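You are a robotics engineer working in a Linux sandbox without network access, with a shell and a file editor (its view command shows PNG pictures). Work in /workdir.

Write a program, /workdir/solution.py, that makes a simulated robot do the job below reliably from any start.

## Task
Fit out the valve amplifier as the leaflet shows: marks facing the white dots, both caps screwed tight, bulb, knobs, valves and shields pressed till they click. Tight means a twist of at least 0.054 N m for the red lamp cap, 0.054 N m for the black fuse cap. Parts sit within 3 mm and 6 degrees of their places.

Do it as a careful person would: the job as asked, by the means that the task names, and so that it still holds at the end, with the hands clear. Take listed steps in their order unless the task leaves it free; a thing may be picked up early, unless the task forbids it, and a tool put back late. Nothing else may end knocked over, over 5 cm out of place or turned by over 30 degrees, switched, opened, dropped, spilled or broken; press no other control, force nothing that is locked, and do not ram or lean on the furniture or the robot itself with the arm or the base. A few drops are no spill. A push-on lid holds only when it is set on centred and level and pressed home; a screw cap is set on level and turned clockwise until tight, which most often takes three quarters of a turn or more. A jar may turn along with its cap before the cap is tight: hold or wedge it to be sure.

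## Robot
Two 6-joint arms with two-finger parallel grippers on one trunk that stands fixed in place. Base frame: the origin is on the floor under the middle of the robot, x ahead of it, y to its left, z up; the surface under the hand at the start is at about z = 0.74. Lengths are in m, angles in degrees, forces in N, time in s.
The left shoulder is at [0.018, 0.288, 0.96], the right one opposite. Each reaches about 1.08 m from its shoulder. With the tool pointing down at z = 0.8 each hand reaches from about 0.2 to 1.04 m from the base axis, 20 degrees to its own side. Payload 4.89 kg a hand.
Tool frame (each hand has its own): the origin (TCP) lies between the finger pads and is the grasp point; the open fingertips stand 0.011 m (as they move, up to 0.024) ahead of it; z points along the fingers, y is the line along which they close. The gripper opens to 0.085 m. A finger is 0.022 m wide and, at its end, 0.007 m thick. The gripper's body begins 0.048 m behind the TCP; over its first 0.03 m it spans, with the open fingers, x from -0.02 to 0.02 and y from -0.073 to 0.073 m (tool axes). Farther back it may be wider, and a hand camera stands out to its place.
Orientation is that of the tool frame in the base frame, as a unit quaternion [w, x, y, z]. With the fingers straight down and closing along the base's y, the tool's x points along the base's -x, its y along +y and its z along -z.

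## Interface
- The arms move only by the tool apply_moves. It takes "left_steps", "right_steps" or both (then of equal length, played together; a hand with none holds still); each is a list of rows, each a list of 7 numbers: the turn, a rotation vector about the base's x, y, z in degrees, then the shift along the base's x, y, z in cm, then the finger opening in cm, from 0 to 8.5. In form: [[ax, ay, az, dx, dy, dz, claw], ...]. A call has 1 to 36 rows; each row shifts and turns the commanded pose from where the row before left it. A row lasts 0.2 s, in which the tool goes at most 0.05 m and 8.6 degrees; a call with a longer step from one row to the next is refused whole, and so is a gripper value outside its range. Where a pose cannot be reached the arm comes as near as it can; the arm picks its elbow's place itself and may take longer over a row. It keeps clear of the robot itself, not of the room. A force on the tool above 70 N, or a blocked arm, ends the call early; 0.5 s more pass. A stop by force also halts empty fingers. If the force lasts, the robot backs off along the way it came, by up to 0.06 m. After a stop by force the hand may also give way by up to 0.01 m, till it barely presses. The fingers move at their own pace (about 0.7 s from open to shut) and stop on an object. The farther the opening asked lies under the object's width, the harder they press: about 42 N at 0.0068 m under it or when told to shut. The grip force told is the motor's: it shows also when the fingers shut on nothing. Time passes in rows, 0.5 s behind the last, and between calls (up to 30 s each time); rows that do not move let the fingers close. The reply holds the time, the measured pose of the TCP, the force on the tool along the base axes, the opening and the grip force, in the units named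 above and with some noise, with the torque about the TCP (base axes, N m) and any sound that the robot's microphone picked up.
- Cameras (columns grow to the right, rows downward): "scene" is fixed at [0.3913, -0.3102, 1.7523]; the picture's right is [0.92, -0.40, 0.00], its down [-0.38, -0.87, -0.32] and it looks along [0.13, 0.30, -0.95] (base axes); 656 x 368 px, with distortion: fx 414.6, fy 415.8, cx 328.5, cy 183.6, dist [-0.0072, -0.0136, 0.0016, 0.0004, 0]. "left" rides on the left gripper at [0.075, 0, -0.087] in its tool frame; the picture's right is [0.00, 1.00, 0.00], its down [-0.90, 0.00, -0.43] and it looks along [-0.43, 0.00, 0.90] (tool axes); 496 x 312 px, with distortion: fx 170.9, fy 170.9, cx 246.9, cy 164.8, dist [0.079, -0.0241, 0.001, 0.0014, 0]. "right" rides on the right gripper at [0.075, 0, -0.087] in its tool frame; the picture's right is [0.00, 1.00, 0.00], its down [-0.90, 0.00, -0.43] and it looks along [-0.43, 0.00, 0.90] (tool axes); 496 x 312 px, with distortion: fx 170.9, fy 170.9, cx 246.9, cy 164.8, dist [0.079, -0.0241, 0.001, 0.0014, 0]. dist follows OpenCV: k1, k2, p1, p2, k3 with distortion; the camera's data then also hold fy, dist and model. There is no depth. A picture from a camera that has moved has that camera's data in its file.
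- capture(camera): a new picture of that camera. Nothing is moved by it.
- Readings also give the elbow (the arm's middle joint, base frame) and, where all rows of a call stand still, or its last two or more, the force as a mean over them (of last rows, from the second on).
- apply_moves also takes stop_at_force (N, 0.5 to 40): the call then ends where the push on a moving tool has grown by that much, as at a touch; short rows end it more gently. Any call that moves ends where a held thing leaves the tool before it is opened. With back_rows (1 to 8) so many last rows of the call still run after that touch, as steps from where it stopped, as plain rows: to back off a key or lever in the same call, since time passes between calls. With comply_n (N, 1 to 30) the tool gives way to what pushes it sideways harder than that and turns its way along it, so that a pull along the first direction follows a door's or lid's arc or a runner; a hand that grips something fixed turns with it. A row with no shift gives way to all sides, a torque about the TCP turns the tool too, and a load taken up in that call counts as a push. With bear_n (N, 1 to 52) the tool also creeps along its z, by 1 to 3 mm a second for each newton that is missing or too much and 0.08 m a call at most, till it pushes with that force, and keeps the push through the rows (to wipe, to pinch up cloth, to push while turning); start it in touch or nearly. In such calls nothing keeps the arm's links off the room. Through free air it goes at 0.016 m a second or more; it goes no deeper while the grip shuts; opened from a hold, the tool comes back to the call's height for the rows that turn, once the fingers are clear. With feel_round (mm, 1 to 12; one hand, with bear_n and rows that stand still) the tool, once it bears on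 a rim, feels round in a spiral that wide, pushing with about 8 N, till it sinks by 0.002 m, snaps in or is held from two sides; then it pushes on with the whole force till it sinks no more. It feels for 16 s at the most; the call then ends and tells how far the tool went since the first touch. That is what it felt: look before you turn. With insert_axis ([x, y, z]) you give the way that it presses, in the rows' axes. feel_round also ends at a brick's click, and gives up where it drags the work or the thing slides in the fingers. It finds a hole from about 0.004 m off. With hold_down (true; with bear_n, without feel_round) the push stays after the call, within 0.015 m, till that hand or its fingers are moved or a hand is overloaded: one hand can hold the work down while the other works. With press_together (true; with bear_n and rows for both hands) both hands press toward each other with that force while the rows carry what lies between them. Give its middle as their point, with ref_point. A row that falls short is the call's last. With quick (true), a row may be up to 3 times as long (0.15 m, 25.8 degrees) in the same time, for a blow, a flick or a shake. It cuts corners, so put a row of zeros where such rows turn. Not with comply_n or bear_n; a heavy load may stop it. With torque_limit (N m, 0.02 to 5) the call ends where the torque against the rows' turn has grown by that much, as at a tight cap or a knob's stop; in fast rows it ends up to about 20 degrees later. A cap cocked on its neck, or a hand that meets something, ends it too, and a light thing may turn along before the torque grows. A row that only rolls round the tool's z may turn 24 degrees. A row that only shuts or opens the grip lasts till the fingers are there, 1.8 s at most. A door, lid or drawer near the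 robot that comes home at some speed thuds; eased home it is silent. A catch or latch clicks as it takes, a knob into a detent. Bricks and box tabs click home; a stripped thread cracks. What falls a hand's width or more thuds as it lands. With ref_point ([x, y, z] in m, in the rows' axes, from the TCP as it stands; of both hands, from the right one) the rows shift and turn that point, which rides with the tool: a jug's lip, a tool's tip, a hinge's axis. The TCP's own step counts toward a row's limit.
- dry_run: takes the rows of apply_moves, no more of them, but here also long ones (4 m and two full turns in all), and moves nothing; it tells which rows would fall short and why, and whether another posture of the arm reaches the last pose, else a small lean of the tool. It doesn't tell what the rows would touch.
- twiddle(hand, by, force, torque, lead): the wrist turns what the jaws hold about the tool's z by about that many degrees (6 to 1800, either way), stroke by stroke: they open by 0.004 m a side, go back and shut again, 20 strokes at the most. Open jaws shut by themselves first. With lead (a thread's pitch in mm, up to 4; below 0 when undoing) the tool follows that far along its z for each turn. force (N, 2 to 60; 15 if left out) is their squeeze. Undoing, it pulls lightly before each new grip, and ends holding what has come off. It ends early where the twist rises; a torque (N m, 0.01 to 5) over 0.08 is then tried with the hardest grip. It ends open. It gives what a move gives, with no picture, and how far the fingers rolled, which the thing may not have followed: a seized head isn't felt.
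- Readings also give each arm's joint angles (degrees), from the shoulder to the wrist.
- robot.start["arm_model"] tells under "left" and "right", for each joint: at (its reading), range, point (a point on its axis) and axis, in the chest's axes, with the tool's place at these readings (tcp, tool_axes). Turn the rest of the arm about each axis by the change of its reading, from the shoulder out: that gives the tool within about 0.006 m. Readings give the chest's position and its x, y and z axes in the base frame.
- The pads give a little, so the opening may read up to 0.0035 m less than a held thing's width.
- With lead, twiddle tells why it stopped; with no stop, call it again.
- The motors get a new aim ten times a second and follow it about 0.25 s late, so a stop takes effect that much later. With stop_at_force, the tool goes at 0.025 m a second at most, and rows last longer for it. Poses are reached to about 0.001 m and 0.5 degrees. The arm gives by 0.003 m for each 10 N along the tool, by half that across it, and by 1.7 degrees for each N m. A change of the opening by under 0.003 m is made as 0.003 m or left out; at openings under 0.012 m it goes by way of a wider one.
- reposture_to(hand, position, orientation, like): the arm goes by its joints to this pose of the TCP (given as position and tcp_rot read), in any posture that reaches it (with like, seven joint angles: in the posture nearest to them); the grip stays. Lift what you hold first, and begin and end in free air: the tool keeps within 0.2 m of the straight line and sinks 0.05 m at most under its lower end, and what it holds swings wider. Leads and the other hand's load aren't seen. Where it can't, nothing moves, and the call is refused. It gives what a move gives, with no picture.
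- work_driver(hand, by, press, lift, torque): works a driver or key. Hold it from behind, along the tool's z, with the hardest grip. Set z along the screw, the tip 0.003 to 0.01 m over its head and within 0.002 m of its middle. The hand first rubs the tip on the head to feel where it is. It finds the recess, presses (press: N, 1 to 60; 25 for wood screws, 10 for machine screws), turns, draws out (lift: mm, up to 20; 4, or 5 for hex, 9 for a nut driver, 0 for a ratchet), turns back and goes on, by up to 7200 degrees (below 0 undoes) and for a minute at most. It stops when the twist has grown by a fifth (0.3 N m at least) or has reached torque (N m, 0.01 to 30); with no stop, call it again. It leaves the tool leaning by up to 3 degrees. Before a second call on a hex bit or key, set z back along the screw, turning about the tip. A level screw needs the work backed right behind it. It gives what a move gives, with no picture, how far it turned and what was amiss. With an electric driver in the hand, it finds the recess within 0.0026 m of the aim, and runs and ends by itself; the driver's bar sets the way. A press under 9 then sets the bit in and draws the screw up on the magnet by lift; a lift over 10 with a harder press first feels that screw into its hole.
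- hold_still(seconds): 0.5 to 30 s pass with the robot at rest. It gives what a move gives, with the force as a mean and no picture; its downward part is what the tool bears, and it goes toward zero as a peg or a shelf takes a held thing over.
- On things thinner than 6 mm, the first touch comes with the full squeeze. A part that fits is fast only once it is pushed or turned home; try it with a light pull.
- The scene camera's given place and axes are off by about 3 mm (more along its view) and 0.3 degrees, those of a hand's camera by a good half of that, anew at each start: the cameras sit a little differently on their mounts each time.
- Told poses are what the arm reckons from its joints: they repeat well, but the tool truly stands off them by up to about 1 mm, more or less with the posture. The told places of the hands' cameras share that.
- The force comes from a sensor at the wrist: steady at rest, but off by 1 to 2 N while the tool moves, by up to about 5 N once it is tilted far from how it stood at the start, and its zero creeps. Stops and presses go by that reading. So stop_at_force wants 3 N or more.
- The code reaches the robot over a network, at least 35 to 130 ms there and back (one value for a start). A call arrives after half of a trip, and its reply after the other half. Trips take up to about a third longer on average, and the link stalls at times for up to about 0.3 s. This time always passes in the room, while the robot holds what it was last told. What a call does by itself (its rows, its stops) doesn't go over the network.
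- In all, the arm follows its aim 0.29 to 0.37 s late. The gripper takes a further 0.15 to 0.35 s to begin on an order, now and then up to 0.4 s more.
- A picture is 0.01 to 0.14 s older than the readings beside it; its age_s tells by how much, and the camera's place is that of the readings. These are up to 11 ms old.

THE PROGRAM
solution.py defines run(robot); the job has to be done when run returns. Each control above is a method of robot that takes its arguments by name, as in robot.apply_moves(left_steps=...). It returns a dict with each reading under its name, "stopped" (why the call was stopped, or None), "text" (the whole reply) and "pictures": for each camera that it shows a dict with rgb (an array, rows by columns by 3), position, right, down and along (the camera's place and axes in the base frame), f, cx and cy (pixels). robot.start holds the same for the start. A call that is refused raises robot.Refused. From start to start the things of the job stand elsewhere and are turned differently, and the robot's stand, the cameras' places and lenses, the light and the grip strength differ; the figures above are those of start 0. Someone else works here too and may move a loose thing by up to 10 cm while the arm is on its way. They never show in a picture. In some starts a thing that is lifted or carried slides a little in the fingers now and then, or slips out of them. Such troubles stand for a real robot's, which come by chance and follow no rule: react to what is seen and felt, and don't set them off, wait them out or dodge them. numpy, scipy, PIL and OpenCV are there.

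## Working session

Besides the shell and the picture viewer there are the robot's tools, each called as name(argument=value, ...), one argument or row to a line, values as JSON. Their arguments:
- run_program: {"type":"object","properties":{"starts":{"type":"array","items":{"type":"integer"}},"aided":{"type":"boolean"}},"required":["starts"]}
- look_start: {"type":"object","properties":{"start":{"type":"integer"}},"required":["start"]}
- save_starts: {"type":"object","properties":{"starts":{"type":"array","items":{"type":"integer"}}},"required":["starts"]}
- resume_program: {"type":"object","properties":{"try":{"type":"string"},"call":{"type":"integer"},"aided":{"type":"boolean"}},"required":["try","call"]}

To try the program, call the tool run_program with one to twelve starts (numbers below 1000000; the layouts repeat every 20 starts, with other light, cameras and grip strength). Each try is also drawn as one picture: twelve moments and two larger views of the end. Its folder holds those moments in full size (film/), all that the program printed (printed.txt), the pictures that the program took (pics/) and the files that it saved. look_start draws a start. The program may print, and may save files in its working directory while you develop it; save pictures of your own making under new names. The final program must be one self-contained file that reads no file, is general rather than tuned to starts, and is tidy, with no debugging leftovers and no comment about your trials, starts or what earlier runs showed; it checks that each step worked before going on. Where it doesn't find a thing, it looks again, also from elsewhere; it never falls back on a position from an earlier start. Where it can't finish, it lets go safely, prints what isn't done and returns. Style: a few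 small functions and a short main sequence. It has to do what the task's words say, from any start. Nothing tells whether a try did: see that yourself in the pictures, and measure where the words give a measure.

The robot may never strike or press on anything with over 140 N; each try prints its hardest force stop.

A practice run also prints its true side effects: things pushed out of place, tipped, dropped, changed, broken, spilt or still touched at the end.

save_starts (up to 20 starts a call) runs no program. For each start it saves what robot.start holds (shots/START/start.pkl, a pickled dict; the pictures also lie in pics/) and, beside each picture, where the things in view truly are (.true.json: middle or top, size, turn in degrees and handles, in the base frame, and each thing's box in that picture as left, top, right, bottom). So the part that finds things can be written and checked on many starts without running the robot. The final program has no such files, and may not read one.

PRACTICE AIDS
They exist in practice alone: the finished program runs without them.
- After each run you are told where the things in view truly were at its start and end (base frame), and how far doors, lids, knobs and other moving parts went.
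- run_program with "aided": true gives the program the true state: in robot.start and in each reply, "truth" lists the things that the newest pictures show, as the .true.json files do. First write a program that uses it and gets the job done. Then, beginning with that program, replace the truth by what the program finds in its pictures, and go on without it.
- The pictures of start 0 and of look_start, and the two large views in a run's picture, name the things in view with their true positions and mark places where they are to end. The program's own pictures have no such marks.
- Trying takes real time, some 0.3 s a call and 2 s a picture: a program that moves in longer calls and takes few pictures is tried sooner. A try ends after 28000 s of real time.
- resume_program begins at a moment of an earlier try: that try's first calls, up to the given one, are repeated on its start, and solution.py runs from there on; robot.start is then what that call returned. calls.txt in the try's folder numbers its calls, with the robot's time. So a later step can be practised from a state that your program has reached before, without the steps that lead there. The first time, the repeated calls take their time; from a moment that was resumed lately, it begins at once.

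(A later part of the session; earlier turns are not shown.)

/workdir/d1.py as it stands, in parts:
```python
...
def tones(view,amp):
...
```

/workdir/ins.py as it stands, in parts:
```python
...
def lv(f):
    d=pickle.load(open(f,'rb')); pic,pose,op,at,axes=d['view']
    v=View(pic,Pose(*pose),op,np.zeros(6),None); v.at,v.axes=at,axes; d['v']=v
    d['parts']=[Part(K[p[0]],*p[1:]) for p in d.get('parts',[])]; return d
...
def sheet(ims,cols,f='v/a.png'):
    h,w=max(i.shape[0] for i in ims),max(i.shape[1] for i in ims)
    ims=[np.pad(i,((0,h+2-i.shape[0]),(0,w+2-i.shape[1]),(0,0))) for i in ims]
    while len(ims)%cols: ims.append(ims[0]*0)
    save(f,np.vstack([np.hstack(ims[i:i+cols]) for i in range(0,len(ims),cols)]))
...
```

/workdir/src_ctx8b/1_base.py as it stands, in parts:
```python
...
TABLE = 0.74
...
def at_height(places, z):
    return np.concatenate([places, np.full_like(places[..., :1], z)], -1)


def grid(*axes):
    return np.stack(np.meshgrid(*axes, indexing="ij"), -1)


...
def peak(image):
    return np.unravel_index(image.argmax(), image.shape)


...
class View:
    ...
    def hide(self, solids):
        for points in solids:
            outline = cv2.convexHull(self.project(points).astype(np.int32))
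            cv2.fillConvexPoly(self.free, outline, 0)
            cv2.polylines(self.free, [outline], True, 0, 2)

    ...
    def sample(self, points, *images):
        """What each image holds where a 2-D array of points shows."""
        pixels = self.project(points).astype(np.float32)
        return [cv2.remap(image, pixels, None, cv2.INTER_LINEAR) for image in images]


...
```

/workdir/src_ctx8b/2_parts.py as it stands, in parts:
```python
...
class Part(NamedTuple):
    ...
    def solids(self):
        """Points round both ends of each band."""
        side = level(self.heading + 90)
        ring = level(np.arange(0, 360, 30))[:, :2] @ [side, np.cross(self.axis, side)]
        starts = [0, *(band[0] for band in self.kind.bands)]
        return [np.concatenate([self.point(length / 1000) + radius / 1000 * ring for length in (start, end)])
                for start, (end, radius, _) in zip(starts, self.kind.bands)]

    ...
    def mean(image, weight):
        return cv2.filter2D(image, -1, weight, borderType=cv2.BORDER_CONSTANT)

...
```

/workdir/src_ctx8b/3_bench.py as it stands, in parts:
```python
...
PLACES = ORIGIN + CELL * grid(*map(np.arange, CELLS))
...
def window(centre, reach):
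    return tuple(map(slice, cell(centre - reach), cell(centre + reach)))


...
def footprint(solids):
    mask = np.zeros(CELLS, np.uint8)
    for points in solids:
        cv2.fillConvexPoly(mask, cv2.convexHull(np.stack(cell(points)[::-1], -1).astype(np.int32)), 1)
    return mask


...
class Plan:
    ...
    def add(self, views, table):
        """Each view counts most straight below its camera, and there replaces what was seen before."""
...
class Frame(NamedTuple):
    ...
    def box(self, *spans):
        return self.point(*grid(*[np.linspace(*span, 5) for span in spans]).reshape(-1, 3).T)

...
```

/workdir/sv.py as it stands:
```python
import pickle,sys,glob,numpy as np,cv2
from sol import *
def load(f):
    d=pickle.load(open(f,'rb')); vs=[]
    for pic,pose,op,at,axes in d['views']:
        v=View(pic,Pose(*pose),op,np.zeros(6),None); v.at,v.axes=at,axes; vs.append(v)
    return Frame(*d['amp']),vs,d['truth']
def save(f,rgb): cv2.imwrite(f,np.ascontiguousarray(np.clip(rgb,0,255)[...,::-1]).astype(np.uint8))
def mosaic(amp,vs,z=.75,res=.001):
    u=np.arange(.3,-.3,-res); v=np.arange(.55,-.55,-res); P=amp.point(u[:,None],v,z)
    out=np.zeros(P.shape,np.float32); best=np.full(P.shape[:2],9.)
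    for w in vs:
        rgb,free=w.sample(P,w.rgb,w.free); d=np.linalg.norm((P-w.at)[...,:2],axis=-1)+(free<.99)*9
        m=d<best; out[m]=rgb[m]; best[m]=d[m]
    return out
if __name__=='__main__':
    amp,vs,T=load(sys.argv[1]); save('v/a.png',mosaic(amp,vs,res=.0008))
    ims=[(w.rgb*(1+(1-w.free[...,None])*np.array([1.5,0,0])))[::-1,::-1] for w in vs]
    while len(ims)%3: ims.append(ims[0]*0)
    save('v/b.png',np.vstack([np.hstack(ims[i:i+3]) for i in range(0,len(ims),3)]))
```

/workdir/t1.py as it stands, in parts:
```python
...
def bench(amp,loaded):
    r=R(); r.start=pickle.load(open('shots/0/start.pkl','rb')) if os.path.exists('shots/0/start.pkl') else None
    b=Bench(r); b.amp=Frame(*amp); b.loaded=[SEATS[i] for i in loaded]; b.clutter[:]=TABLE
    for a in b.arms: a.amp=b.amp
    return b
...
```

```bash
cd /workdir && for s in 308 312 315 316 310 300; do echo == $s; grep -v '^  #' runs/037_start$s/log.txt | awk '/^FIT/{buf=""; n=0} !/STAYS|wood -> $|^SURVEY|^HELD/{n++; if(n<16) buf=buf"\n"$0} /^FAILED/{print buf}' | cut -c1-150 | uniq ; done
```

```text
== 308

FIT 1 bulb call 78 t 183.7
INSPECT 4 bulb [ 0.77  -0.006] h299 fit0.92 -> bulb [ 0.77  -0.006] h-61 fit0.93 err[-0.5  0.5] yaw39.0
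PICK right bulb [ 0.77  -0.006] h-61 fit0.93 yaw24 tilt14 open41.0
LAY bulb
DROP bulb row 15/29 [0.5851, 0.0026, 0.8969] heard: thud 
SAYS Trouble: the arm was stopped on its way: test drop call 90
LANDED [([0.679, 0.086, 0.795], 87)]
ONDECK bulb [0.681 0.087] h-171 fit0.99 DECK (array([1.6, 0.9, 1.4]), 87)
LANDED [([0.679, 0.086, 0.795], 87)]
INSPECT 5 bulb [0.585 0.003] h0 fit1.00 -> 
LANDED [([0.679, 0.086, 0.795], 87)]
ROLL bulb [0.681 0.087] h-171 fit0.99 DECK None
INSPECT 7 bulb [0.681 0.087] h-171 fit0.99 DECK -> bulb [0.681 0.087] h-171 fit0.99 DECK err[1.6 0.9] yaw23.0
ROLL bulb [0.681 0.087] h-171 fit0.99 DECK None

FIT 13 shield call 772 t 1938.4
INSPECT 80 shield [ 0.598 -0.122] h83 fit0.88 -> shield [ 0.599 -0.121] h81 fit0.88 err[-1.3  3.8] yaw-175.0
PICK right shield [ 0.599 -0.121] h81 fit0.88 yaw81 tilt0 open42.6
LAY shield
INSPECT 81 shield [0.49 0.11] h180 fit1.00 -> 
INSPECT 82 shield [0.494 0.087] h1 fit0.88 -> shield [0.493 0.089] h179 fit0.89 err[-1.1  0.5] yaw-90.0
PICK left shield [0.493 0.089] h179 fit0.89 yaw179 tilt38 open42.6
SET shield l in4.5 touch[ 0.4 -0.  53. ]T(0,0,52,180)
SAYS Trouble: the shield is the wrong way round call 814
LAY shield
DROP shield row 6/26 [0.5746, 0.1482, 0.9183]  
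SAYS Trouble: the arm was stopped on its way: test drop call 817
LANDED [([0.646, 0.234, 0.82], 0), ([0.618, 0.198, 0.804], 90), ([0.528, 0.011, 0.755], 90)]
ONDECK shield [0.615 0.185] h-134 fit0.99 DECK (array([ -2.6, -12.6,   1.8]), 90)
LANDED [([0.646, 0.234, 0.82], 0), ([0.618, 0.198, 0.804], 90), ([0.528, 0.011, 0.755], 90)]
== 312

FIT 5 cream knob call 357 t 1007.2
INSPECT 26 cream knob [0.524 0.398] h351 fit0.89 -> cream knob [0.524 0.399] h122 fit0.89 err[0.6 0.7] yaw33.0 markerr -1
PICK left cream knob [0.524 0.399] h122 fit0.89 yaw10 tilt8 open33.3
DROP cream knob row 11/27 [0.5322, 0.2268, 0.8632]  
SET cream knob l in6.3
SAYS Trouble: the arm was stopped on its way: test drop call 373
LANDED [([0.54, 0.186, 0.802], 0), ([0.527, 0.282, 0.768], 0)]
INSPECT 27 cream knob [0.533 0.226] h0 fit1.00 -> 
LANDED [([0.54, 0.186, 0.802], 0), ([0.527, 0.282, 0.768], 0)]
ROLL cream knob [0.527 0.287] h351 fit0.86 None
INSPECT 29 cream knob [0.527 0.287] h351 fit0.86 -> cream knob [0.527 0.282] h84 fit0.76 err[-0.2 -0.2] yaw-5.0 markerr -1
ROLL cream knob [0.527 0.282] h84 fit0.76 None
INSPECT 30 cream knob [0.527 0.282] h84 fit0.76 -> cream knob [0.527 0.282] h85 fit0.66 err[-0.2  0.1] yaw-5.0 markerr 0

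FIT 8 black knob call 670 t 1878.7
INSPECT 61 small valve [0.673 0.432] h127 fit0.70 -> small valve [0.673 0.431] h-57 fit0.81 err[0.7 1. ] yaw-150.0
INSPECT 62 cream knob [0.525 0.281] h129 fit0.63 PITCH-9 -> cream knob [0.527 0.282] h87 fit0.62 err[-0.  -0.2] yaw-5.0 markerr 2
INSPECT 63 black knob [0.445 0.115] h183 fit0.65 PITCH-9 -> 
INSPECT 64 cream knob [0.526 0.284] h303 fit0.61 PITCH-9 -> cream knob [0.527 0.282] h86 fit0.63 err[ 0.1 -0.3] yaw-5.0 markerr 1
INSPECT 65 black knob [0.44  0.116] h173 fit0.64 PITCH-9 -> 
PICK left black knob [0.441 0.105] h11 fit0.70 PITCH-9 yaw11 tilt0 open39.4
LAY black knob
DROP black knob row 2/30 [0.4406, 0.1037, 0.7956]  
SAYS Trouble: the arm was stopped on its way: test drop call 781
LAY black knob
LANDED [([0.54, 0.144, 0.802], 0), ([0.439, 0.098, 0.749], 180), ([0.54, 0.102, 0.802], 0)]
INSPECT 66 black knob [0.442 0.098] h180 fit1.00 PITCH-9 -> black knob [0.433 0.102] h31 fit0.61 PITCH-9 err[-6.2  4.1] yaw51.0 markerr -110
LANDED [([0.54, 0.144, 0.802], 0), ([0.439, 0.098, 0.749], 180), ([0.54, 0.102, 0.802], 0)]

FIT 10 small valve call 1397 t 3593.8
INSPECT 119 small valve [0.45  0.097] h359 fit0.71 -> 
INSPECT 120 small valve [0.428 0.098] h177 fit0.72 -> 
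INSPECT 121 small valve [0.455 0.097] h359 fit0.71 -> 
INSPECT 122 small valve [0.437 0.097] h179 fit0.71 -> small valve [0.442 0.098] h-179 fit0.74 err[0.6 1.8] yaw-91.0
PICK left small valve [0.442 0.098] h-179 fit0.74 yaw-179 tilt0 open34.8
INSPECT 123 small valve [0.442 0.098] h-179 fit0.74 -> small valve [0.43  0.099] h179 fit0.71 err[-10.5   2. ] yaw-91.0
SAYS Trouble: the fingers did not find the small valve call 1424
INSPECT 125 small valve [0.43  0.099] h179 fit0.71 -> 
INSPECT 126 black knob [0.45  0.094] h347 fit0.69 PITCH-9 -> 
INSPECT 127 black knob [ 0.51  -0.107] h347 fit0.62 PITCH-9 -> black knob [ 0.509 -0.105] h-5 fit0.68 PITCH-9
INSPECT 131 small valve [0.428 0.099] h177 fit0.71 -> 
INSPECT 135 black knob [ 0.511 -0.105] h355 fit0.68 PITCH-9 -> black knob [ 0.51  -0.105] h-7 fit0.68 PITCH-9
INSPECT 139 small valve [0.44 0.1 ] h355 fit0.76 -> small valve [0.443 0.099] h179 fit0.80 err[1.9 1.6] yaw-91.0
PICK left small valve [0.443 0.099] h179 fit0.80 yaw179 tilt38 open34.8

FIT 11 small valve call 1774 t 4664.0
INSPECT 236 small valve [0.428 0.099] h179 fit0.70 -> 
INSPECT 239 small valve [0.446 0.107] h117 fit0.65 -> 
INSPECT 240 black knob [ 0.51  -0.105] h353 fit0.66 PITCH-9 -> black knob [ 0.51  -0.105] h-7 fit0.68 PITCH-9
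INSPECT 242 small valve [0.432 0.099] h179 fit0.75 -> 
INSPECT 243 small valve [0.454 0.099] h1 fit0.72 -> 
INSPECT 244 small valve [0.429 0.099] h179 fit0.71 -> 
INSPECT 248 black knob [ 0.511 -0.105] h355 fit0.69 PITCH-9 -> black knob [ 0.51  -0.105] h-7 fit0.68 PITCH-9
INSPECT 252 small valve [0.44  0.101] h357 fit0.80 -> small valve [0.442 0.099] h-179 fit0.80 err[1.5 1.2] yaw-90.0
PICK left small valve [0.442 0.099] h-179 fit0.80 yaw-179 tilt38 open34.8
INSPECT 253 small valve [0.442 0.099] h-179 fit0.80 -> small valve [0.432 0.1  ] h-179 fit0.72 err[-8.6  1.1] yaw-89.0
SAYS Trouble: the fingers did not find the small valve call 1910
INSPECT 255 small valve [0.432 0.1  ] h181 fit0.72 -> 
INSPECT 256 small valve [0.446 0.1  ] h1 fit0.69 -> 
INSPECT 257 small valve [0.432 0.1  ] h179 fit0.75 -> 
== 315

FIT 8 black knob call 418 t 1055.1
INSPECT 34 black knob [0.456 0.114] h41 fit0.67 PITCH-9 -> 
SAYS Trouble: no black knob could be picked up call 505
SAYS Trouble: no black knob could be picked up call 510
SAYS Trouble: no black knob could be picked up call 514
SAYS Trouble: no black knob could be picked up call 518
SAYS Trouble: no black knob could be picked up call 522
SAYS Trouble: no black knob could be picked up call 526
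SAYS Trouble: no black knob could be picked up call 530
SAYS Trouble: no black knob could be picked up call 534
FAILED black knob

FIT 11 small valve call 694 t 1613.7
INSPECT 58 small valve [0.373 0.258] h29 fit0.78 -> small valve [0.372 0.259] h29 fit0.81 err[0.2 1.2] yaw-62.0
PICK left small valve [0.372 0.259] h29 fit0.81 yaw29 tilt38 open34.8
DROP small valve row 3/20 [0.4011, 0.2567, 0.8736] heard: crash 
SET small valve l in4.3
SAYS Trouble: the arm was stopped on its way: test drop call 735
LANDED [([-8.285, -0.743, -60.011], 125), ([0.596, 0.188, 0.818], 0), ([0.596, 0.234, 0.818], 0)]
LANDED [([-8.285, -0.743, -60.011], 125), ([0.596, 0.188, 0.818], 0)]
LANDED [([-8.285, -0.743, -60.011], 125), ([0.596, 0.188, 0.818], 0), ([0.596, 0.234, 0.818], 0)]
INSPECT 59 small valve [0.401 0.257] h0 fit1.00 -> 
SAYS Trouble: no small valve could be picked up call 817
SAYS Trouble: no small valve could be picked up call 821
SAYS Trouble: no small valve could be picked up call 825
SAYS Trouble: no small valve could be picked up call 829
SAYS Trouble: no small valve could be picked up call 833
== 316

FIT 2 fuse cap call 220 t 542.9
INSPECT 20 fuse cap [ 0.445 -0.076] h169 fit0.91 -> fuse cap [ 0.445 -0.076] h167 fit0.89
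PICK right fuse cap [ 0.445 -0.076] h167 fit0.89 yaw167 tilt45 open33.0
DROP fuse cap row 4/33 [0.436, -0.0831, 0.8682] heard: thud 
SET fuse cap r in7.0
SAYS Trouble: the arm was stopped on its way: test drop call 239
LANDED []
INSPECT 21 fuse cap [ 0.436 -0.083] h0 fit1.00 -> 
LANDED []
INSPECT 23 fuse cap [ 0.406 -0.065] h85 fit0.68 -> fuse cap [ 0.406 -0.066] h95 fit0.64
INSPECT 24 fuse cap [ 0.408 -0.067] h351 fit0.63 PITCH90 -> 
INSPECT 25 fuse cap [ 0.46  -0.122] h161 fit0.63 -> 
INSPECT 26 fuse cap [ 0.404 -0.066] h351 fit0.61 PITCH90 -> fuse cap [ 0.405 -0.068] h61 fit0.65
PICK right fuse cap [ 0.405 -0.068] h61 fit0.65 yaw-29 tilt7 open37.0

FIT 14 shield call 1293 t 2985.1
SAYS Trouble: no shield could be picked up call 1379
SAYS Trouble: no shield could be picked up call 1383
SAYS Trouble: no shield could be picked up call 1387
SAYS Trouble: no shield could be picked up call 1391
SAYS Trouble: no shield could be picked up call 1395
SAYS Trouble: no shield could be picked up call 1399
SAYS Trouble: no shield could be picked up call 1403
SAYS Trouble: no shield could be picked up call 1407
FAILED shield
== 310

FIT 1 bulb call 84 t 191.8
INSPECT 4 bulb [ 0.845 -0.355] h25 fit0.93 -> bulb [ 0.845 -0.354] h25 fit0.92 err[ 0.2 -0.5] yaw-77.0
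PICK right bulb [ 0.845 -0.354] h25 fit0.92 yaw25 tilt0 open25.0
LAY bulb
INSPECT 5 bulb [ 0.526 -0.048] h180 fit1.00 -> bulb [ 0.526 -0.048] h177 fit0.92 err[0.7 0.3] yaw79.0
PICK right bulb [ 0.526 -0.048] h177 fit0.92 yaw177 tilt45 open25.0
DROP bulb row 4/33 [0.5234, -0.0615, 0.8487] heard: thud, thud 
SET bulb r in7.0
SAYS Trouble: the arm was stopped on its way: test drop call 120
LANDED [([0.569, -0.096, 0.005], 87)]
INSPECT 6 bulb [ 0.523 -0.062] h0 fit1.00 -> 
LANDED [([0.569, -0.096, 0.005], 87)]
SAYS Trouble: no bulb could be picked up call 212
SAYS Trouble: no bulb could be picked up call 216
== 300

FIT 17 power valve call 1229 t 2882.5
INSPECT 107 power valve [0.508 0.294] h255 fit0.84 -> power valve [0.508 0.294] h-103 fit0.84 err[0.9 0.1] yaw-25.0
PICK left power valve [0.508 0.294] h-103 fit0.84 yaw-103 tilt7 open46.0
LAY power valve
DROP power valve row 7/18 [0.4904, 0.1327, 0.8129]  heard: crash
SAYS Trouble: the arm was stopped on its way: test drop call 1243
LANDED [([-8.278, 2.155, -59.991], 71), ([0.646, -0.061, 0.833], 1)]
INSPECT 108 power valve [0.49  0.133] h0 fit1.00 -> 
SAYS Trouble: no power valve could be picked up call 1357
SAYS Trouble: no power valve could be picked up call 1361
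SAYS Trouble: no power valve could be picked up call 1365
SAYS Trouble: no power valve could be picked up call 1369
SAYS Trouble: no power valve could be picked up call 1373
```

```bash
cd /workdir && for f in $(ls runs/0{13,15,16,17,18,19,20,21,24,25,26,27,28,29,30,31,32,33,34,35,36}_start*/{log,calls}.txt 2>/dev/null); do grep -H -E "left the tool|has left|leaves" $f | head -4 | sed 's/runs\///; s/F \[[^]]*\] //' | cut -c1-190; done | head -60; ls runs/031_start203; head -5 runs/031_start203/calls.txt; cat runs/031_start203/printed.txt
```

```text
013_start1/log.txt:  #94 R 4  t 200.9 [0.7345, -0.1178, 0.7914] w 0.0041 0.1 row4 the held thing left the tool
013_start1/log.txt:  #133 R 4  t 292.9 [0.7361, -0.116, 0.7928] w 0.0041 0.2 row4 the held thing left the tool
013_start1/log.txt:  #172 R 4  t 382.7 [0.7348, -0.1153, 0.7934] w 0.0041 0.1 row4 the held thing left the tool
013_start1/log.txt:  #207 R 4  t 469.9 [0.7346, -0.1159, 0.7929] w 0.0041 0.0 row4 the held thing left the tool
013_start11/log.txt:  #366 R 21  t 924.6 [0.7906, -0.2589, 0.8575] w 0.0027 0.1 heard: thud | row6 the held thing left the tool
015_start8/log.txt:  #63 R 10  t 157.2 [0.6473, -0.1193, 0.8688] w 0.0 29.6 row5 the held thing left the tool
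015_start8/log.txt:  #609 R 4  t 1560.0 [0.4744, 0.1027, 0.7946] w 0.0209 0.2 row4 the held thing left the tool
015_start8/log.txt:  #754 R 4  t 1888.1 [0.4434, 0.3679, 0.7953] w 0.0179 0.1 row4 the held thing left the tool
020_start2/log.txt:  #374 L 33  t 969.7 [0.5174, 0.1385, 0.8557] w 0.0124 0.2 row15 the held thing left the tool
020_start28/log.txt:  #88 R 2  t 197.6 [0.7788, -0.0018, 0.771] w 0.0204 0.1 row2 the held thing left the tool
020_start9/log.txt:  #549 R 4  t 1329.1 [0.7422, -0.1862, 0.8] w 0.0216 0.5 row4 the held thing left the tool
020_start9/log.txt:SAYS Trouble: the shield has left the fingers call 549
020_start9/log.txt:  #598 R 25  t 1431.4 [0.4336, -0.0833, 0.8896] w 0.0202 0.1 row4 the held thing left the tool
021_start30/log.txt:  #565 R 23  t 1409.9 [0.5205, -0.0664, 0.8422] w 0.0211 0.0 heard: thud | row23 the held thing left the tool
026_start116/log.txt:  #669 R 36  t 1606.2 [0.4237, -0.0935, 0.801] w 0.0221 0.0 row1 the held thing left the tool
026_start116/log.txt:SAYS Trouble: the arm was stopped on its way: stopped in row 1 (right hand): the held thing left the tool; the commanded pose is now the measured one call 669
029_start9/log.txt:  #94 L 24  t 253.9 [0.434, 0.0716, 0.8488] w 0.0216 0.0 row5 the held thing left the tool
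036_start26/log.txt:  #309 R 35  t 737.3 [0.4637, -0.0321, 0.8099] w 0.0211 0.0 row12 the held thing left the tool
036_start26/log.txt:SAYS Trouble: the arm was stopped on its way: stopped in row 12 (right hand): the held thing left the tool; the commanded pose is now the measured one call 309
calls.txt
film
film.png
pics
printed.txt
solution.py
1 4.6 s apply_moves
2 6.8 s apply_moves
3 6.9 s capture
4 9.8 s apply_moves
5 9.8 s capture
Trouble: the arm was stopped on its way: stopped in row 13 (right hand): the held thing left the tool; the commanded pose is now the measured one
Trouble: the fuse cap is the wrong way round
Trouble: the shield is the wrong way round
Trouble: the shield is the wrong way round
The amplifier is fitted out.
```

```bash
cd /workdir && cat > t23.py <<'E'
from ins import *
ims=[]
for r,n in ((305,43),(305,35),(305,4),(315,34),(312,63),(312,65),(312,66),(316,21),(316,23),(316,26),(302,52),(302,54)):
    d=lv(f'runs/037_start{r}/insp_{n:03d}.pkl'); v=d['v']; c=d['asked'][1]
    ts=[t for t in d['truth'] or [] if np.hypot(*(t['centre']-c)[:2])<.06]
    print(r,n,d['asked'][0],c.round(3),v.at.round(3),[(t['name'],np.round(t['centre'],3).tolist(),t['tilt']) for t in ts])
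    im=v.sample(at_height(c[:2]+grid(*[np.linspace(.06,-.06,300)]*2),TABLE+.011),v.rgb)[0]; ims.append((im*110/np.median(im)).clip(0,255))
sheet(ims,4)
E
python t23.py
```

```text
305 43 cream knob [ 0.562 -0.423  0.751] [ 0.563 -0.423  0.91 ] [('cream amplifier knob', [0.563, -0.424, 0.751], 99)]
305 35 cream knob [ 0.585 -0.367  0.749] [ 0.586 -0.366  0.909] []
305 4 fuse [ 0.54  -0.219  0.743] [ 0.542 -0.22   0.909] [('mains fuse', [0.553, -0.243, 0.756], 0)]
315 34 black knob [0.456 0.114 0.751] [0.456 0.114 0.911] [('black amplifier knob', [0.457, 0.105, 0.749], 180)]
312 63 black knob [0.445 0.115 0.751] [0.443 0.114 0.911] [('black amplifier knob', [0.442, 0.109, 0.749], 180)]
312 65 black knob [0.44  0.116 0.751] [0.437 0.115 0.911] [('black amplifier knob', [0.442, 0.109, 0.749], 180)]
312 66 black knob [0.442 0.098 0.751] [0.442 0.095 0.91 ] [('black amplifier knob', [0.439, 0.098, 0.749], 180)]
316 21 fuse cap [ 0.436 -0.083  0.749] [ 0.434 -0.083  0.911] [('black amplifier knob', [0.388, -0.063, 0.749], 0)]
316 23 fuse cap [ 0.406 -0.065  0.749] [ 0.404 -0.064  0.912] [('black amplifier knob', [0.388, -0.063, 0.749], 0)]
316 26 fuse cap [ 0.404 -0.066  0.752] [ 0.402 -0.067  0.913] [('black amplifier knob', [0.388, -0.063, 0.749], 0)]
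302 52 black knob [ 0.484 -0.067  0.751] [ 0.484 -0.067  0.913] [('cream amplifier knob', [0.54, -0.082, 0.802], 0), ('black amplifier knob', [0.483, -0.066, 0.751], 99)]
302 54 black knob [ 0.444 -0.04   0.751] [ 0.443 -0.042  0.913] [('black amplifier knob', [0.444, -0.039, 0.751], 99)]
```

View /workdir/v/a.png

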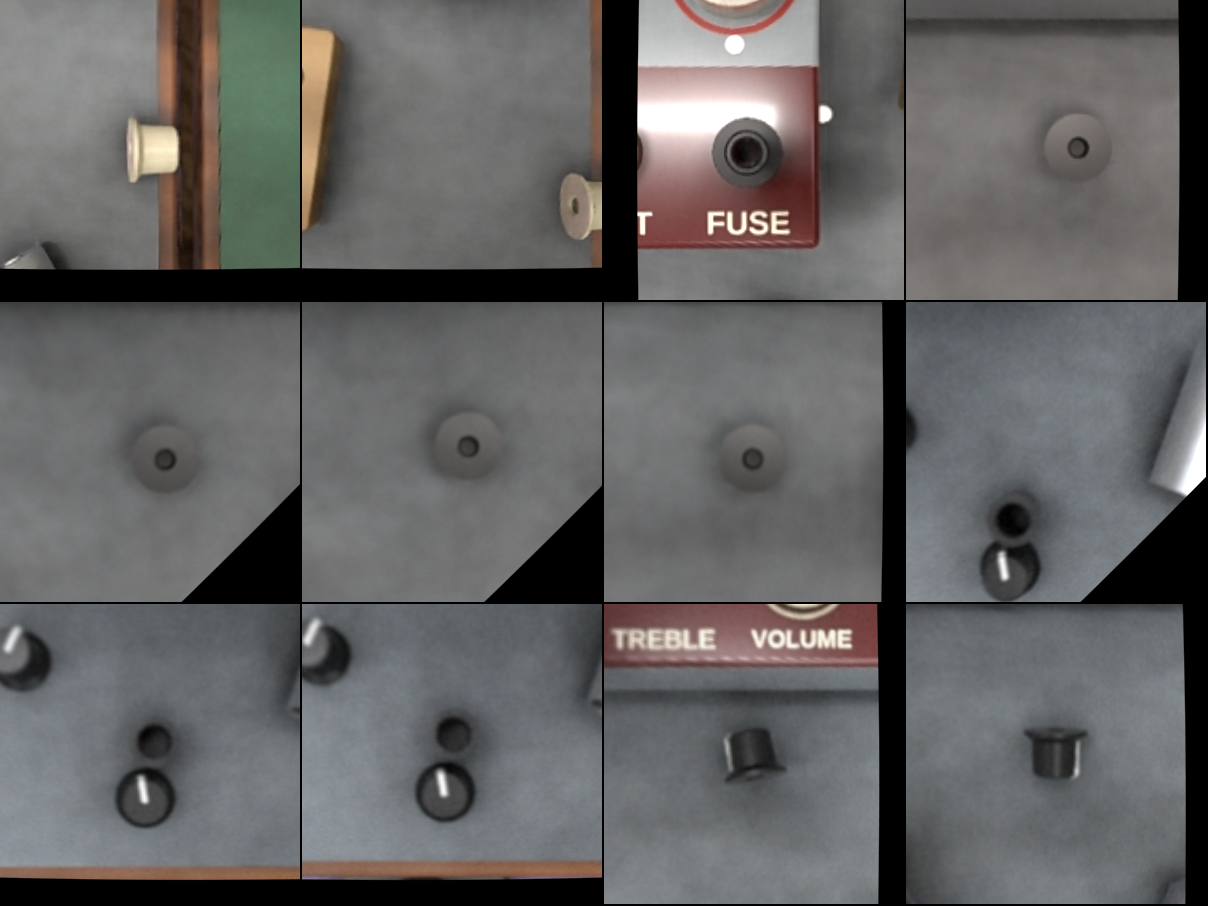

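```bash
cd /workdir; grep -v '^  #' runs/037_start302/log.txt | awk '/^FIT 9 /{p=1} /^FIT 12/{p=0} p' | grep -v -E "STAYS|LANDED|HELD|wood -> $" | cut -c1-160 | uniq | head -50; cat sv.py | head -40
```

```text
FIT 9 small valve call 2305 t 4623.9
INSPECT 171 small valve [0.702 0.199] h111 fit0.73 -> small valve [0.706 0.194] h-79 fit0.82 err[0.6 0.1] yaw-82.0
PICK left small valve [0.706 0.194] h-79 fit0.82 yaw-79 tilt38 open34.8
SET small valve l in4.3 touch[-0.   3.4  7.7]T(-0,4,6,0) touch[-0.1  0.1  5.9]T(-0,0,6,0) bear17[-0.  -0.1  2.5]T(-0,0,3,1)
PRESS small valve bear15 [ 0.2  0.  -0.6] * T(-0,0,0,0)
DONE small valve
FIT 10 small valve call 2334 t 4681.1
INSPECT 173 small valve [0.577 0.263] h177 fit0.72 -> small valve [0.585 0.266] h-25 fit0.79 err[-2.  -1.1] yaw-25.0
PICK left small valve [0.585 0.266] h-25 fit0.79 yaw155 tilt25 open25.8
LAY small valve
DROP small valve row 15/36 [0.4943, 0.1919, 0.8099]  
SAYS Trouble: the arm was stopped on its way: test drop call 2349
INSPECT 174 small valve [0.494 0.192] h0 fit1.00 -> 
ROLL small valve [0.541 0.126] h183 fit0.74 None
INSPECT 176 small valve [0.541 0.126] h183 fit0.74 -> small valve [0.538 0.124] h-177 fit0.72 err[-0.7 -0.1] yaw-174.0
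ROLL small valve [0.538 0.124] h-177 fit0.72 None
PICK left small valve [0.538 0.124] h-177 fit0.72 yaw-87 tilt0 open58.0
LAY small valve
INSPECT 177 small valve [0.424 0.12 ] h180 fit1.00 -> small valve [0.424 0.115] h-177 fit0.87 err[0.3 0.2] yaw-87.0
PICK left small valve [0.424 0.115] h-177 fit0.87 yaw-177 tilt38 open28.8
SET small valve l in4.3 touch[-0.3  3.5  6.3]*T(-0,4,6,0) touch[0.3 0.4 7.3]T(-0,0,7,0) bear17[-0.2  0.5  2.4]T(-0,0,3,1)
PRESS small valve bear15 [-0.1  0.4  2.4]  T(-0,0,3,1)
PRESS small valve bear22 [ 0.4  0.3 -0.4] * T(-0,0,0,1)
DONE small valve
FIT 11 small valve call 2405 t 4827.6
INSPECT 182 small valve [0.501 0.211] h65 fit0.69 -> small valve [0.502 0.213] h-117 fit0.68 err[-0.2  1.6] yaw149.0
SURVEY 8 weak: ['small valve [0.502 0.213] h63 fit0.68']
INSPECT 185 small valve [0.51 0.22] h0 fit0.65 wood -> small valve [0.509 0.224] h0 fit0.86 wood err[ 7.2 13.4] yaw149.0
SURVEY 8 weak: []
PICK left small valve [0.509 0.224] h0 fit0.86 wood yaw22 tilt0 open36.0
SAYS Trouble: the fingers did not find the small valve call 2487
INSPECT 190 small valve [0.51 0.22] h0 fit0.65 wood -> small valve [0.509 0.224] h0 fit0.86 wood err[ 7.  13.1] yaw149.0
SURVEY 8 weak: []
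PICK left small valve [0.509 0.224] h0 fit0.86 wood yaw22 tilt0 open36.0
SAYS Trouble: the fingers did not find the small valve call 2545
ROLL small valve [0.501 0.21 ] h65 fit0.64 None
INSPECT 193 small valve [0.501 0.21 ] h65 fit0.64 -> small valve [0.502 0.213] h-117 fit0.65 err[0.1 2. ] yaw149.0
ROLL small valve [0.502 0.213] h-117 fit0.65 None
INSPECT 194 small valve [0.502 0.213] h-117 fit0.65 -> 
SAYS Trouble: the small valve is out of reach call 2553
SAYS Trouble: no small valve could be picked up call 2557
SAYS Trouble: no small valve could be picked up call 2561
SAYS Trouble: no small valve could be picked up call 2565
SAYS Trouble: no small valve could be picked up call 2569
SAYS Trouble: no small valve could be picked up call 2573
FAILED small valve
import pickle,sys,glob,numpy as np,cv2
from sol import *
def load(f):
    d=pickle.load(open(f,'rb')); vs=[]
    for pic,pose,op,at,axes in d['views']:
        v=View(pic,Pose(*pose),op,np.zeros(6),None); v.at,v.axes=at,axes; vs.append(v)
    return Frame(*d['amp']),vs,d['truth']
def save(f,rgb): cv2.imwrite(f,np.ascontiguousarray(np.clip(rgb,0,255)[...,::-1]).astype(np.uint8))
def mosaic(amp,vs,z=.75,res=.001):
    u=np.arange(.3,-.3,-res); v=np.arange(.55,-.55,-res); P=amp.point(u[:,None],v,z)
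    out=np.zeros(P.shape,np.float32); best=np.full(P.shape[:2],9.)
    for w in vs:
        rgb,free=w.sample(P,w.rgb,w.free); d=np.linalg.norm((P-w.at)[...,:2],axis=-1)+(free<.99)*9
        m=d<best; out[m]=rgb[m]; best[m]=d[m]
    return out
if __name__=='__main__':
    amp,vs,T=load(sys.argv[1]); save('v/a.png',mosaic(amp,vs,res=.0008))
    ims=[(w.rgb*(1+(1-w.free[...,None])*np.array([1.5,0,0])))[::-1,::-1] for w in vs]
    while len(ims)%3: ims.append(ims[0]*0)
    save('v/b.png',np.vstack([np.hstack(ims[i:i+3]) for i in range(0,len(ims),3)]))
```

```bash
cd /workdir && cat up_exp.py; cat ed.py; cat t1.py
```

```text
import sys; sys.path.insert(0,'/workdir')
import dev, sol, numpy as np, pickle
from sol import *
def stand(b,arm):
    g=arm.held; H=b.heights()
    cl=CELL*cv2.distanceTransform(b.table*(H<TABLE+.001),cv2.DIST_L2,3)
    merit=cl.clip(0,.04)-.03*np.random.rand(*CELLS)*0-.05*np.linalg.norm(PLACES-b.amp.point(-.15,np.random.uniform(-.2,.2))[:2],axis=-1); o=Obstacles(H,.004); tilt=g.pose.tilt+g.part.pitch-90
    for _ in range(30):
        place=PLACES[peak(merit)]; merit[np.linalg.norm(PLACES-place,axis=-1)<.02]=-1
        for home in o.free(arm,[Pose(at_height(place,TABLE),y,tilt).carrying(g.foot) for y in (0,30,-30,60,-60,90,-90)],.045):
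            b.travel(arm,home.raised(.02)); arm.lower(.03,3); w=arm.opening; arm.grip(arm.width+.008); arm.move(arm.pose.raised(.07),step=.015); arm.grip(w); arm.rows([[0,0,0,*np.random.uniform(-.03,.03,2),0]]); dev.log('STOOD',g.part.kind.name,place); raise Trouble('test drop')
def run(robot):
    spy=dev.instrument(sol,robot); S=sol; b=Bench(spy); S.get_ready(b); si=S.set_in; done=set()
    def set_in(b,arm,seat):
        if seat not in done and SEATS.index(seat) in (11,14,17,15): done.add(seat); stand(b,arm)
        return si(b,arm,seat)
    S.set_in=set_in
    print([S.see_to(b,SEATS[n]) for n in range(9,18)]); S.stand_clear(b)
def sub(f,a,b,n=1):
    f=f if '.' in f else __import__('glob').glob(f'/workdir/src/{f}_*.py')[0]
    s=open(f).read(); assert a in s,(f,a); open(f,'w').write(s.replace(a,b) if n==0 else s.replace(a,b,n))
def put(f,name,text):
    """replace a top-level def/class (or method if name starts with spaces)"""
    import re
    f=f if '.' in f else __import__('glob').glob(f'/workdir/src/{f}_*.py')[0]
    s=open(f).read(); ind=' '*(len(name)-len(name.lstrip())); name=name.strip()
    m=re.search(rf'^{ind}(def|class) {name}\b.*\n(?:(?:{ind} .*)?\n)*',s+'\n',re.M); assert m,name
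    body=m.group(0); tail=len(body)-len(body.rstrip('\n'))
    s=(s+'\n')[:m.start()]+(text.strip('\n')+'\n'*tail if text.strip() else '')+(s+'\n')[m.end():]
    open(f,'w').write(s.rstrip('\n')+'\n')
from ins import *
import os
class R: pass
import sol
def bench(amp,loaded):
    r=R(); r.start=pickle.load(open('shots/0/start.pkl','rb')) if os.path.exists('shots/0/start.pkl') else None
    b=Bench(r); b.amp=Frame(*amp); b.loaded=[SEATS[i] for i in loaded]; b.clutter[:]=TABLE
    for a in b.arms: a.amp=b.amp
    return b
if __name__=='__main__':
  for n in (15,16,17):
    for amp in [(0.596,-0.09,0),(0.5967,-0.0893,0.1),(0.6955,0.1105,-.1)]:
        b=bench(amp,range(n+1)); seat=SEATS[n]; k=seat.kind; o=Obstacles(b.heights(seat=seat),0.002)
        for arm in b.arms:
            poses=[fingers_at(arm.amp.point(seat.u,seat.v,seat.home+k.length-.019),k.width+.009,t) for t in (0,12,-12,25,-25,50,-50,90)]
            print(n,arm.side,(1e3*o.room(arm,Pose(*map(np.array,zip(*poses))),k.width+.009)).round())
```

```bash
cd /workdir && cat > t24.py <<'E'
from t1 import *
for r,n,c in ((315,34,(.457,.105)),(312,63,(.442,.109)),(312,66,(.439,.098)),(316,21,(.406,-.066)),(316,23,(.406,-.066)),(316,26,(.406,-.066))):
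    d=lv(f'runs/037_start{r}/insp_{n:03d}.pkl'); v=d['v']; b=bench(d['amp'],d['loaded']); v.hide(b.solids())
    b.plan.add([v],footprint([b.amp.box((-0.22, 0.2), (-0.32, 0.4), (0, 0))]))
    A=window(np.array(c),.03); T=b.plan.tones[A]; P=PLACES[A]
    i=peak(-cv2.GaussianBlur(T[...,0],(0,0),1)*(np.linalg.norm(P-c,axis=-1)<.005)); rr=np.linalg.norm(P-P[i],axis=-1)*1e3
    print(r,n,P[i],[(k,T[...,0][abs(rr-k)<1].mean().round(2).item()) for k in range(0,19,2)])
E
python t24.py; cat e1.py | head -40
```

```text
315 34 [0.456 0.104] [(0, -0.6399999856948853), (2, -0.7400000095367432), (4, -0.38999998569488525), (6, -0.14000000059604645), (8, -0.07000000029802322), (10, -0.07999999821186066), (12, -0.05999999865889549), (14, -0.05999999865889549), (16, -0.09000000357627869), (18, -0.05999999865889549)]
312 63 [0.442 0.108] [(0, -0.7599999904632568), (2, -0.75), (4, -0.44999998807907104), (6, -0.23000000417232513), (8, -0.1899999976158142), (10, -0.1899999976158142), (12, -0.1899999976158142), (14, -0.17000000178813934), (16, -0.12999999523162842), (18, -0.07999999821186066)]
312 66 [0.438 0.098] [(0, -0.7099999785423279), (2, -0.6800000071525574), (4, -0.4399999976158142), (6, -0.2199999988079071), (8, -0.17000000178813934), (10, -0.18000000715255737), (12, -0.1599999964237213), (14, -0.10999999940395355), (16, -0.10000000149011612), (18, -0.07000000029802322)]
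316 21 [ 0.408 -0.064] [(0, -1.9600000381469727), (2, -1.8200000524520874), (4, -1.5099999904632568), (6, -1.1399999856948853), (8, -0.7200000286102295), (10, -0.550000011920929), (12, -0.5), (14, -0.4099999964237213), (16, -0.30000001192092896), (18, -0.25)]
316 23 [ 0.41  -0.064] [(0, -1.100000023841858), (2, -1.1399999856948853), (4, -0.9599999785423279), (6, -0.7400000095367432), (8, -0.5600000023841858), (10, -0.4699999988079071), (12, -0.4000000059604645), (14, -0.33000001311302185), (16, -0.25), (18, -0.20000000298023224)]
316 26 [ 0.41  -0.064] [(0, -0.9700000286102295), (2, -0.9900000095367432), (4, -0.8500000238418579), (6, -0.7200000286102295), (8, -0.5600000023841858), (10, -0.4699999988079071), (12, -0.4099999964237213), (14, -0.33000001311302185), (16, -0.25), (18, -0.20999999344348907)]
from sv import *
import time
from multiprocessing import Pool
cv2.setNumThreads(1)
NAMES={'mains fuse':FUSE,'rectifier valve':RECTIFIER,'power valve':POWER,'small valve':SMALL,'valve shield':SHIELD,'red lamp cap':LAMP_CAP,'black fuse cap':FUSE_CAP,'pilot bulb':BULB,'black amplifier knob':BLACK_KNOB,'cream amplifier knob':CREAM_KNOB}
class R: start={}
def show(t):
    g=t[...,0]+t[...,3]-.33*(t[...,1]+t[...,2]); return 110*np.exp(np.stack([g+t[...,1],g,g+t[...,2]],-1))-12
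def draw(b,sc=1):
    im=cv2.resize(show(b.plan.tones),None,fx=sc,fy=sc,interpolation=cv2.INTER_CUBIC).clip(0,255).astype(np.uint8)
    h=cv2.resize(b.clutter,None,fx=sc,fy=sc,interpolation=cv2.INTER_NEAREST)
    for lv,c in ((.75,(0,255,255)),(.79,(255,0,255))): cv2.drawContours(im,cv2.findContours((h>lv).astype(np.uint8),cv2.RETR_LIST,cv2.CHAIN_APPROX_NONE)[0],-1,c,1)
    px=lambda p:(((p[...,1::-1]-ORIGIN[::-1])/CELL+.5)*sc-.5).round().astype(np.int32)
    for p in b.parts:
        cv2.polylines(im,[cv2.convexHull(px(np.concatenate(p.solids())))],True,(0,255,0) if p.fit>.62 else (255,0,0),1); cv2.circle(im,tuple(px(p.point(0)).tolist()),2,(255,255,0),-1)
    c=px(b.amp.point(0,0)); return im[max(0,c[1]-int(150*sc)):c[1]+int(155*sc),c[0]-int(200*sc):c[0]+int(230*sc)][::-1,::-1].copy()
def one(s):
    amp,vs,T=load(f'data/{s}.pkl'); b=Bench(R); b.amp=amp; t0=time.time()
    b.loaded=[SEATS[0]]; b.leaflet=find_leaflet(vs,amp)
    b.take_in(vs,amp.point(0,0),.5); msg=f'{s} {time.time()-t0:.0f}s n={len(b.parts)}'; errs=[]
    for t in T:
        k=NAMES.get(t['name'])
        if k and k is not FUSE:
            ps=[p for p in b.parts if p.kind is k and p.distance(t['centre'])<.008]
            if not ps: msg+=f' MISSED {k.name}'
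            else: errs.append((k.name,*(ps[0].middle-t['centre'])[:2]*1e3,ps[0].fit))
    w=min(b.parts,key=lambda p:p.fit); msg+=f' weakest {w.kind.name} {w.fit:.2f}'
    pickle.dump((amp,b.plan,b.parts,b.leaflet),open(f'data/b{s}.pkl','wb'))
    im=draw(b,1.25); cv2.putText(im,str(s),(5,25),0,1,(255,255,0),2)
    return msg,errs,im
if __name__=='__main__':
    Rs=Pool(2).map(one,range(20))
    for r in Rs: print(r[0])
    E=[e for r in Rs for e in r[1]]
    for n in dict.fromkeys(e[0] for e in E):
        a=np.array([e[1:] for e in E if e[0]==n]); print(n,a.mean(0).round(2),a.std(0).round(2),a[:,2].min().round(2))
    ims=[r[2] for r in Rs]; ims=[cv2.resize(i,ims[0].shape[1::-1]) for i in ims]
    save('v/a.png',np.vstack([np.hstack([ims[k] for k in row]) for row in ((0,2,3),(5,6,7),(10,13,14),(17,18,19))]))
```

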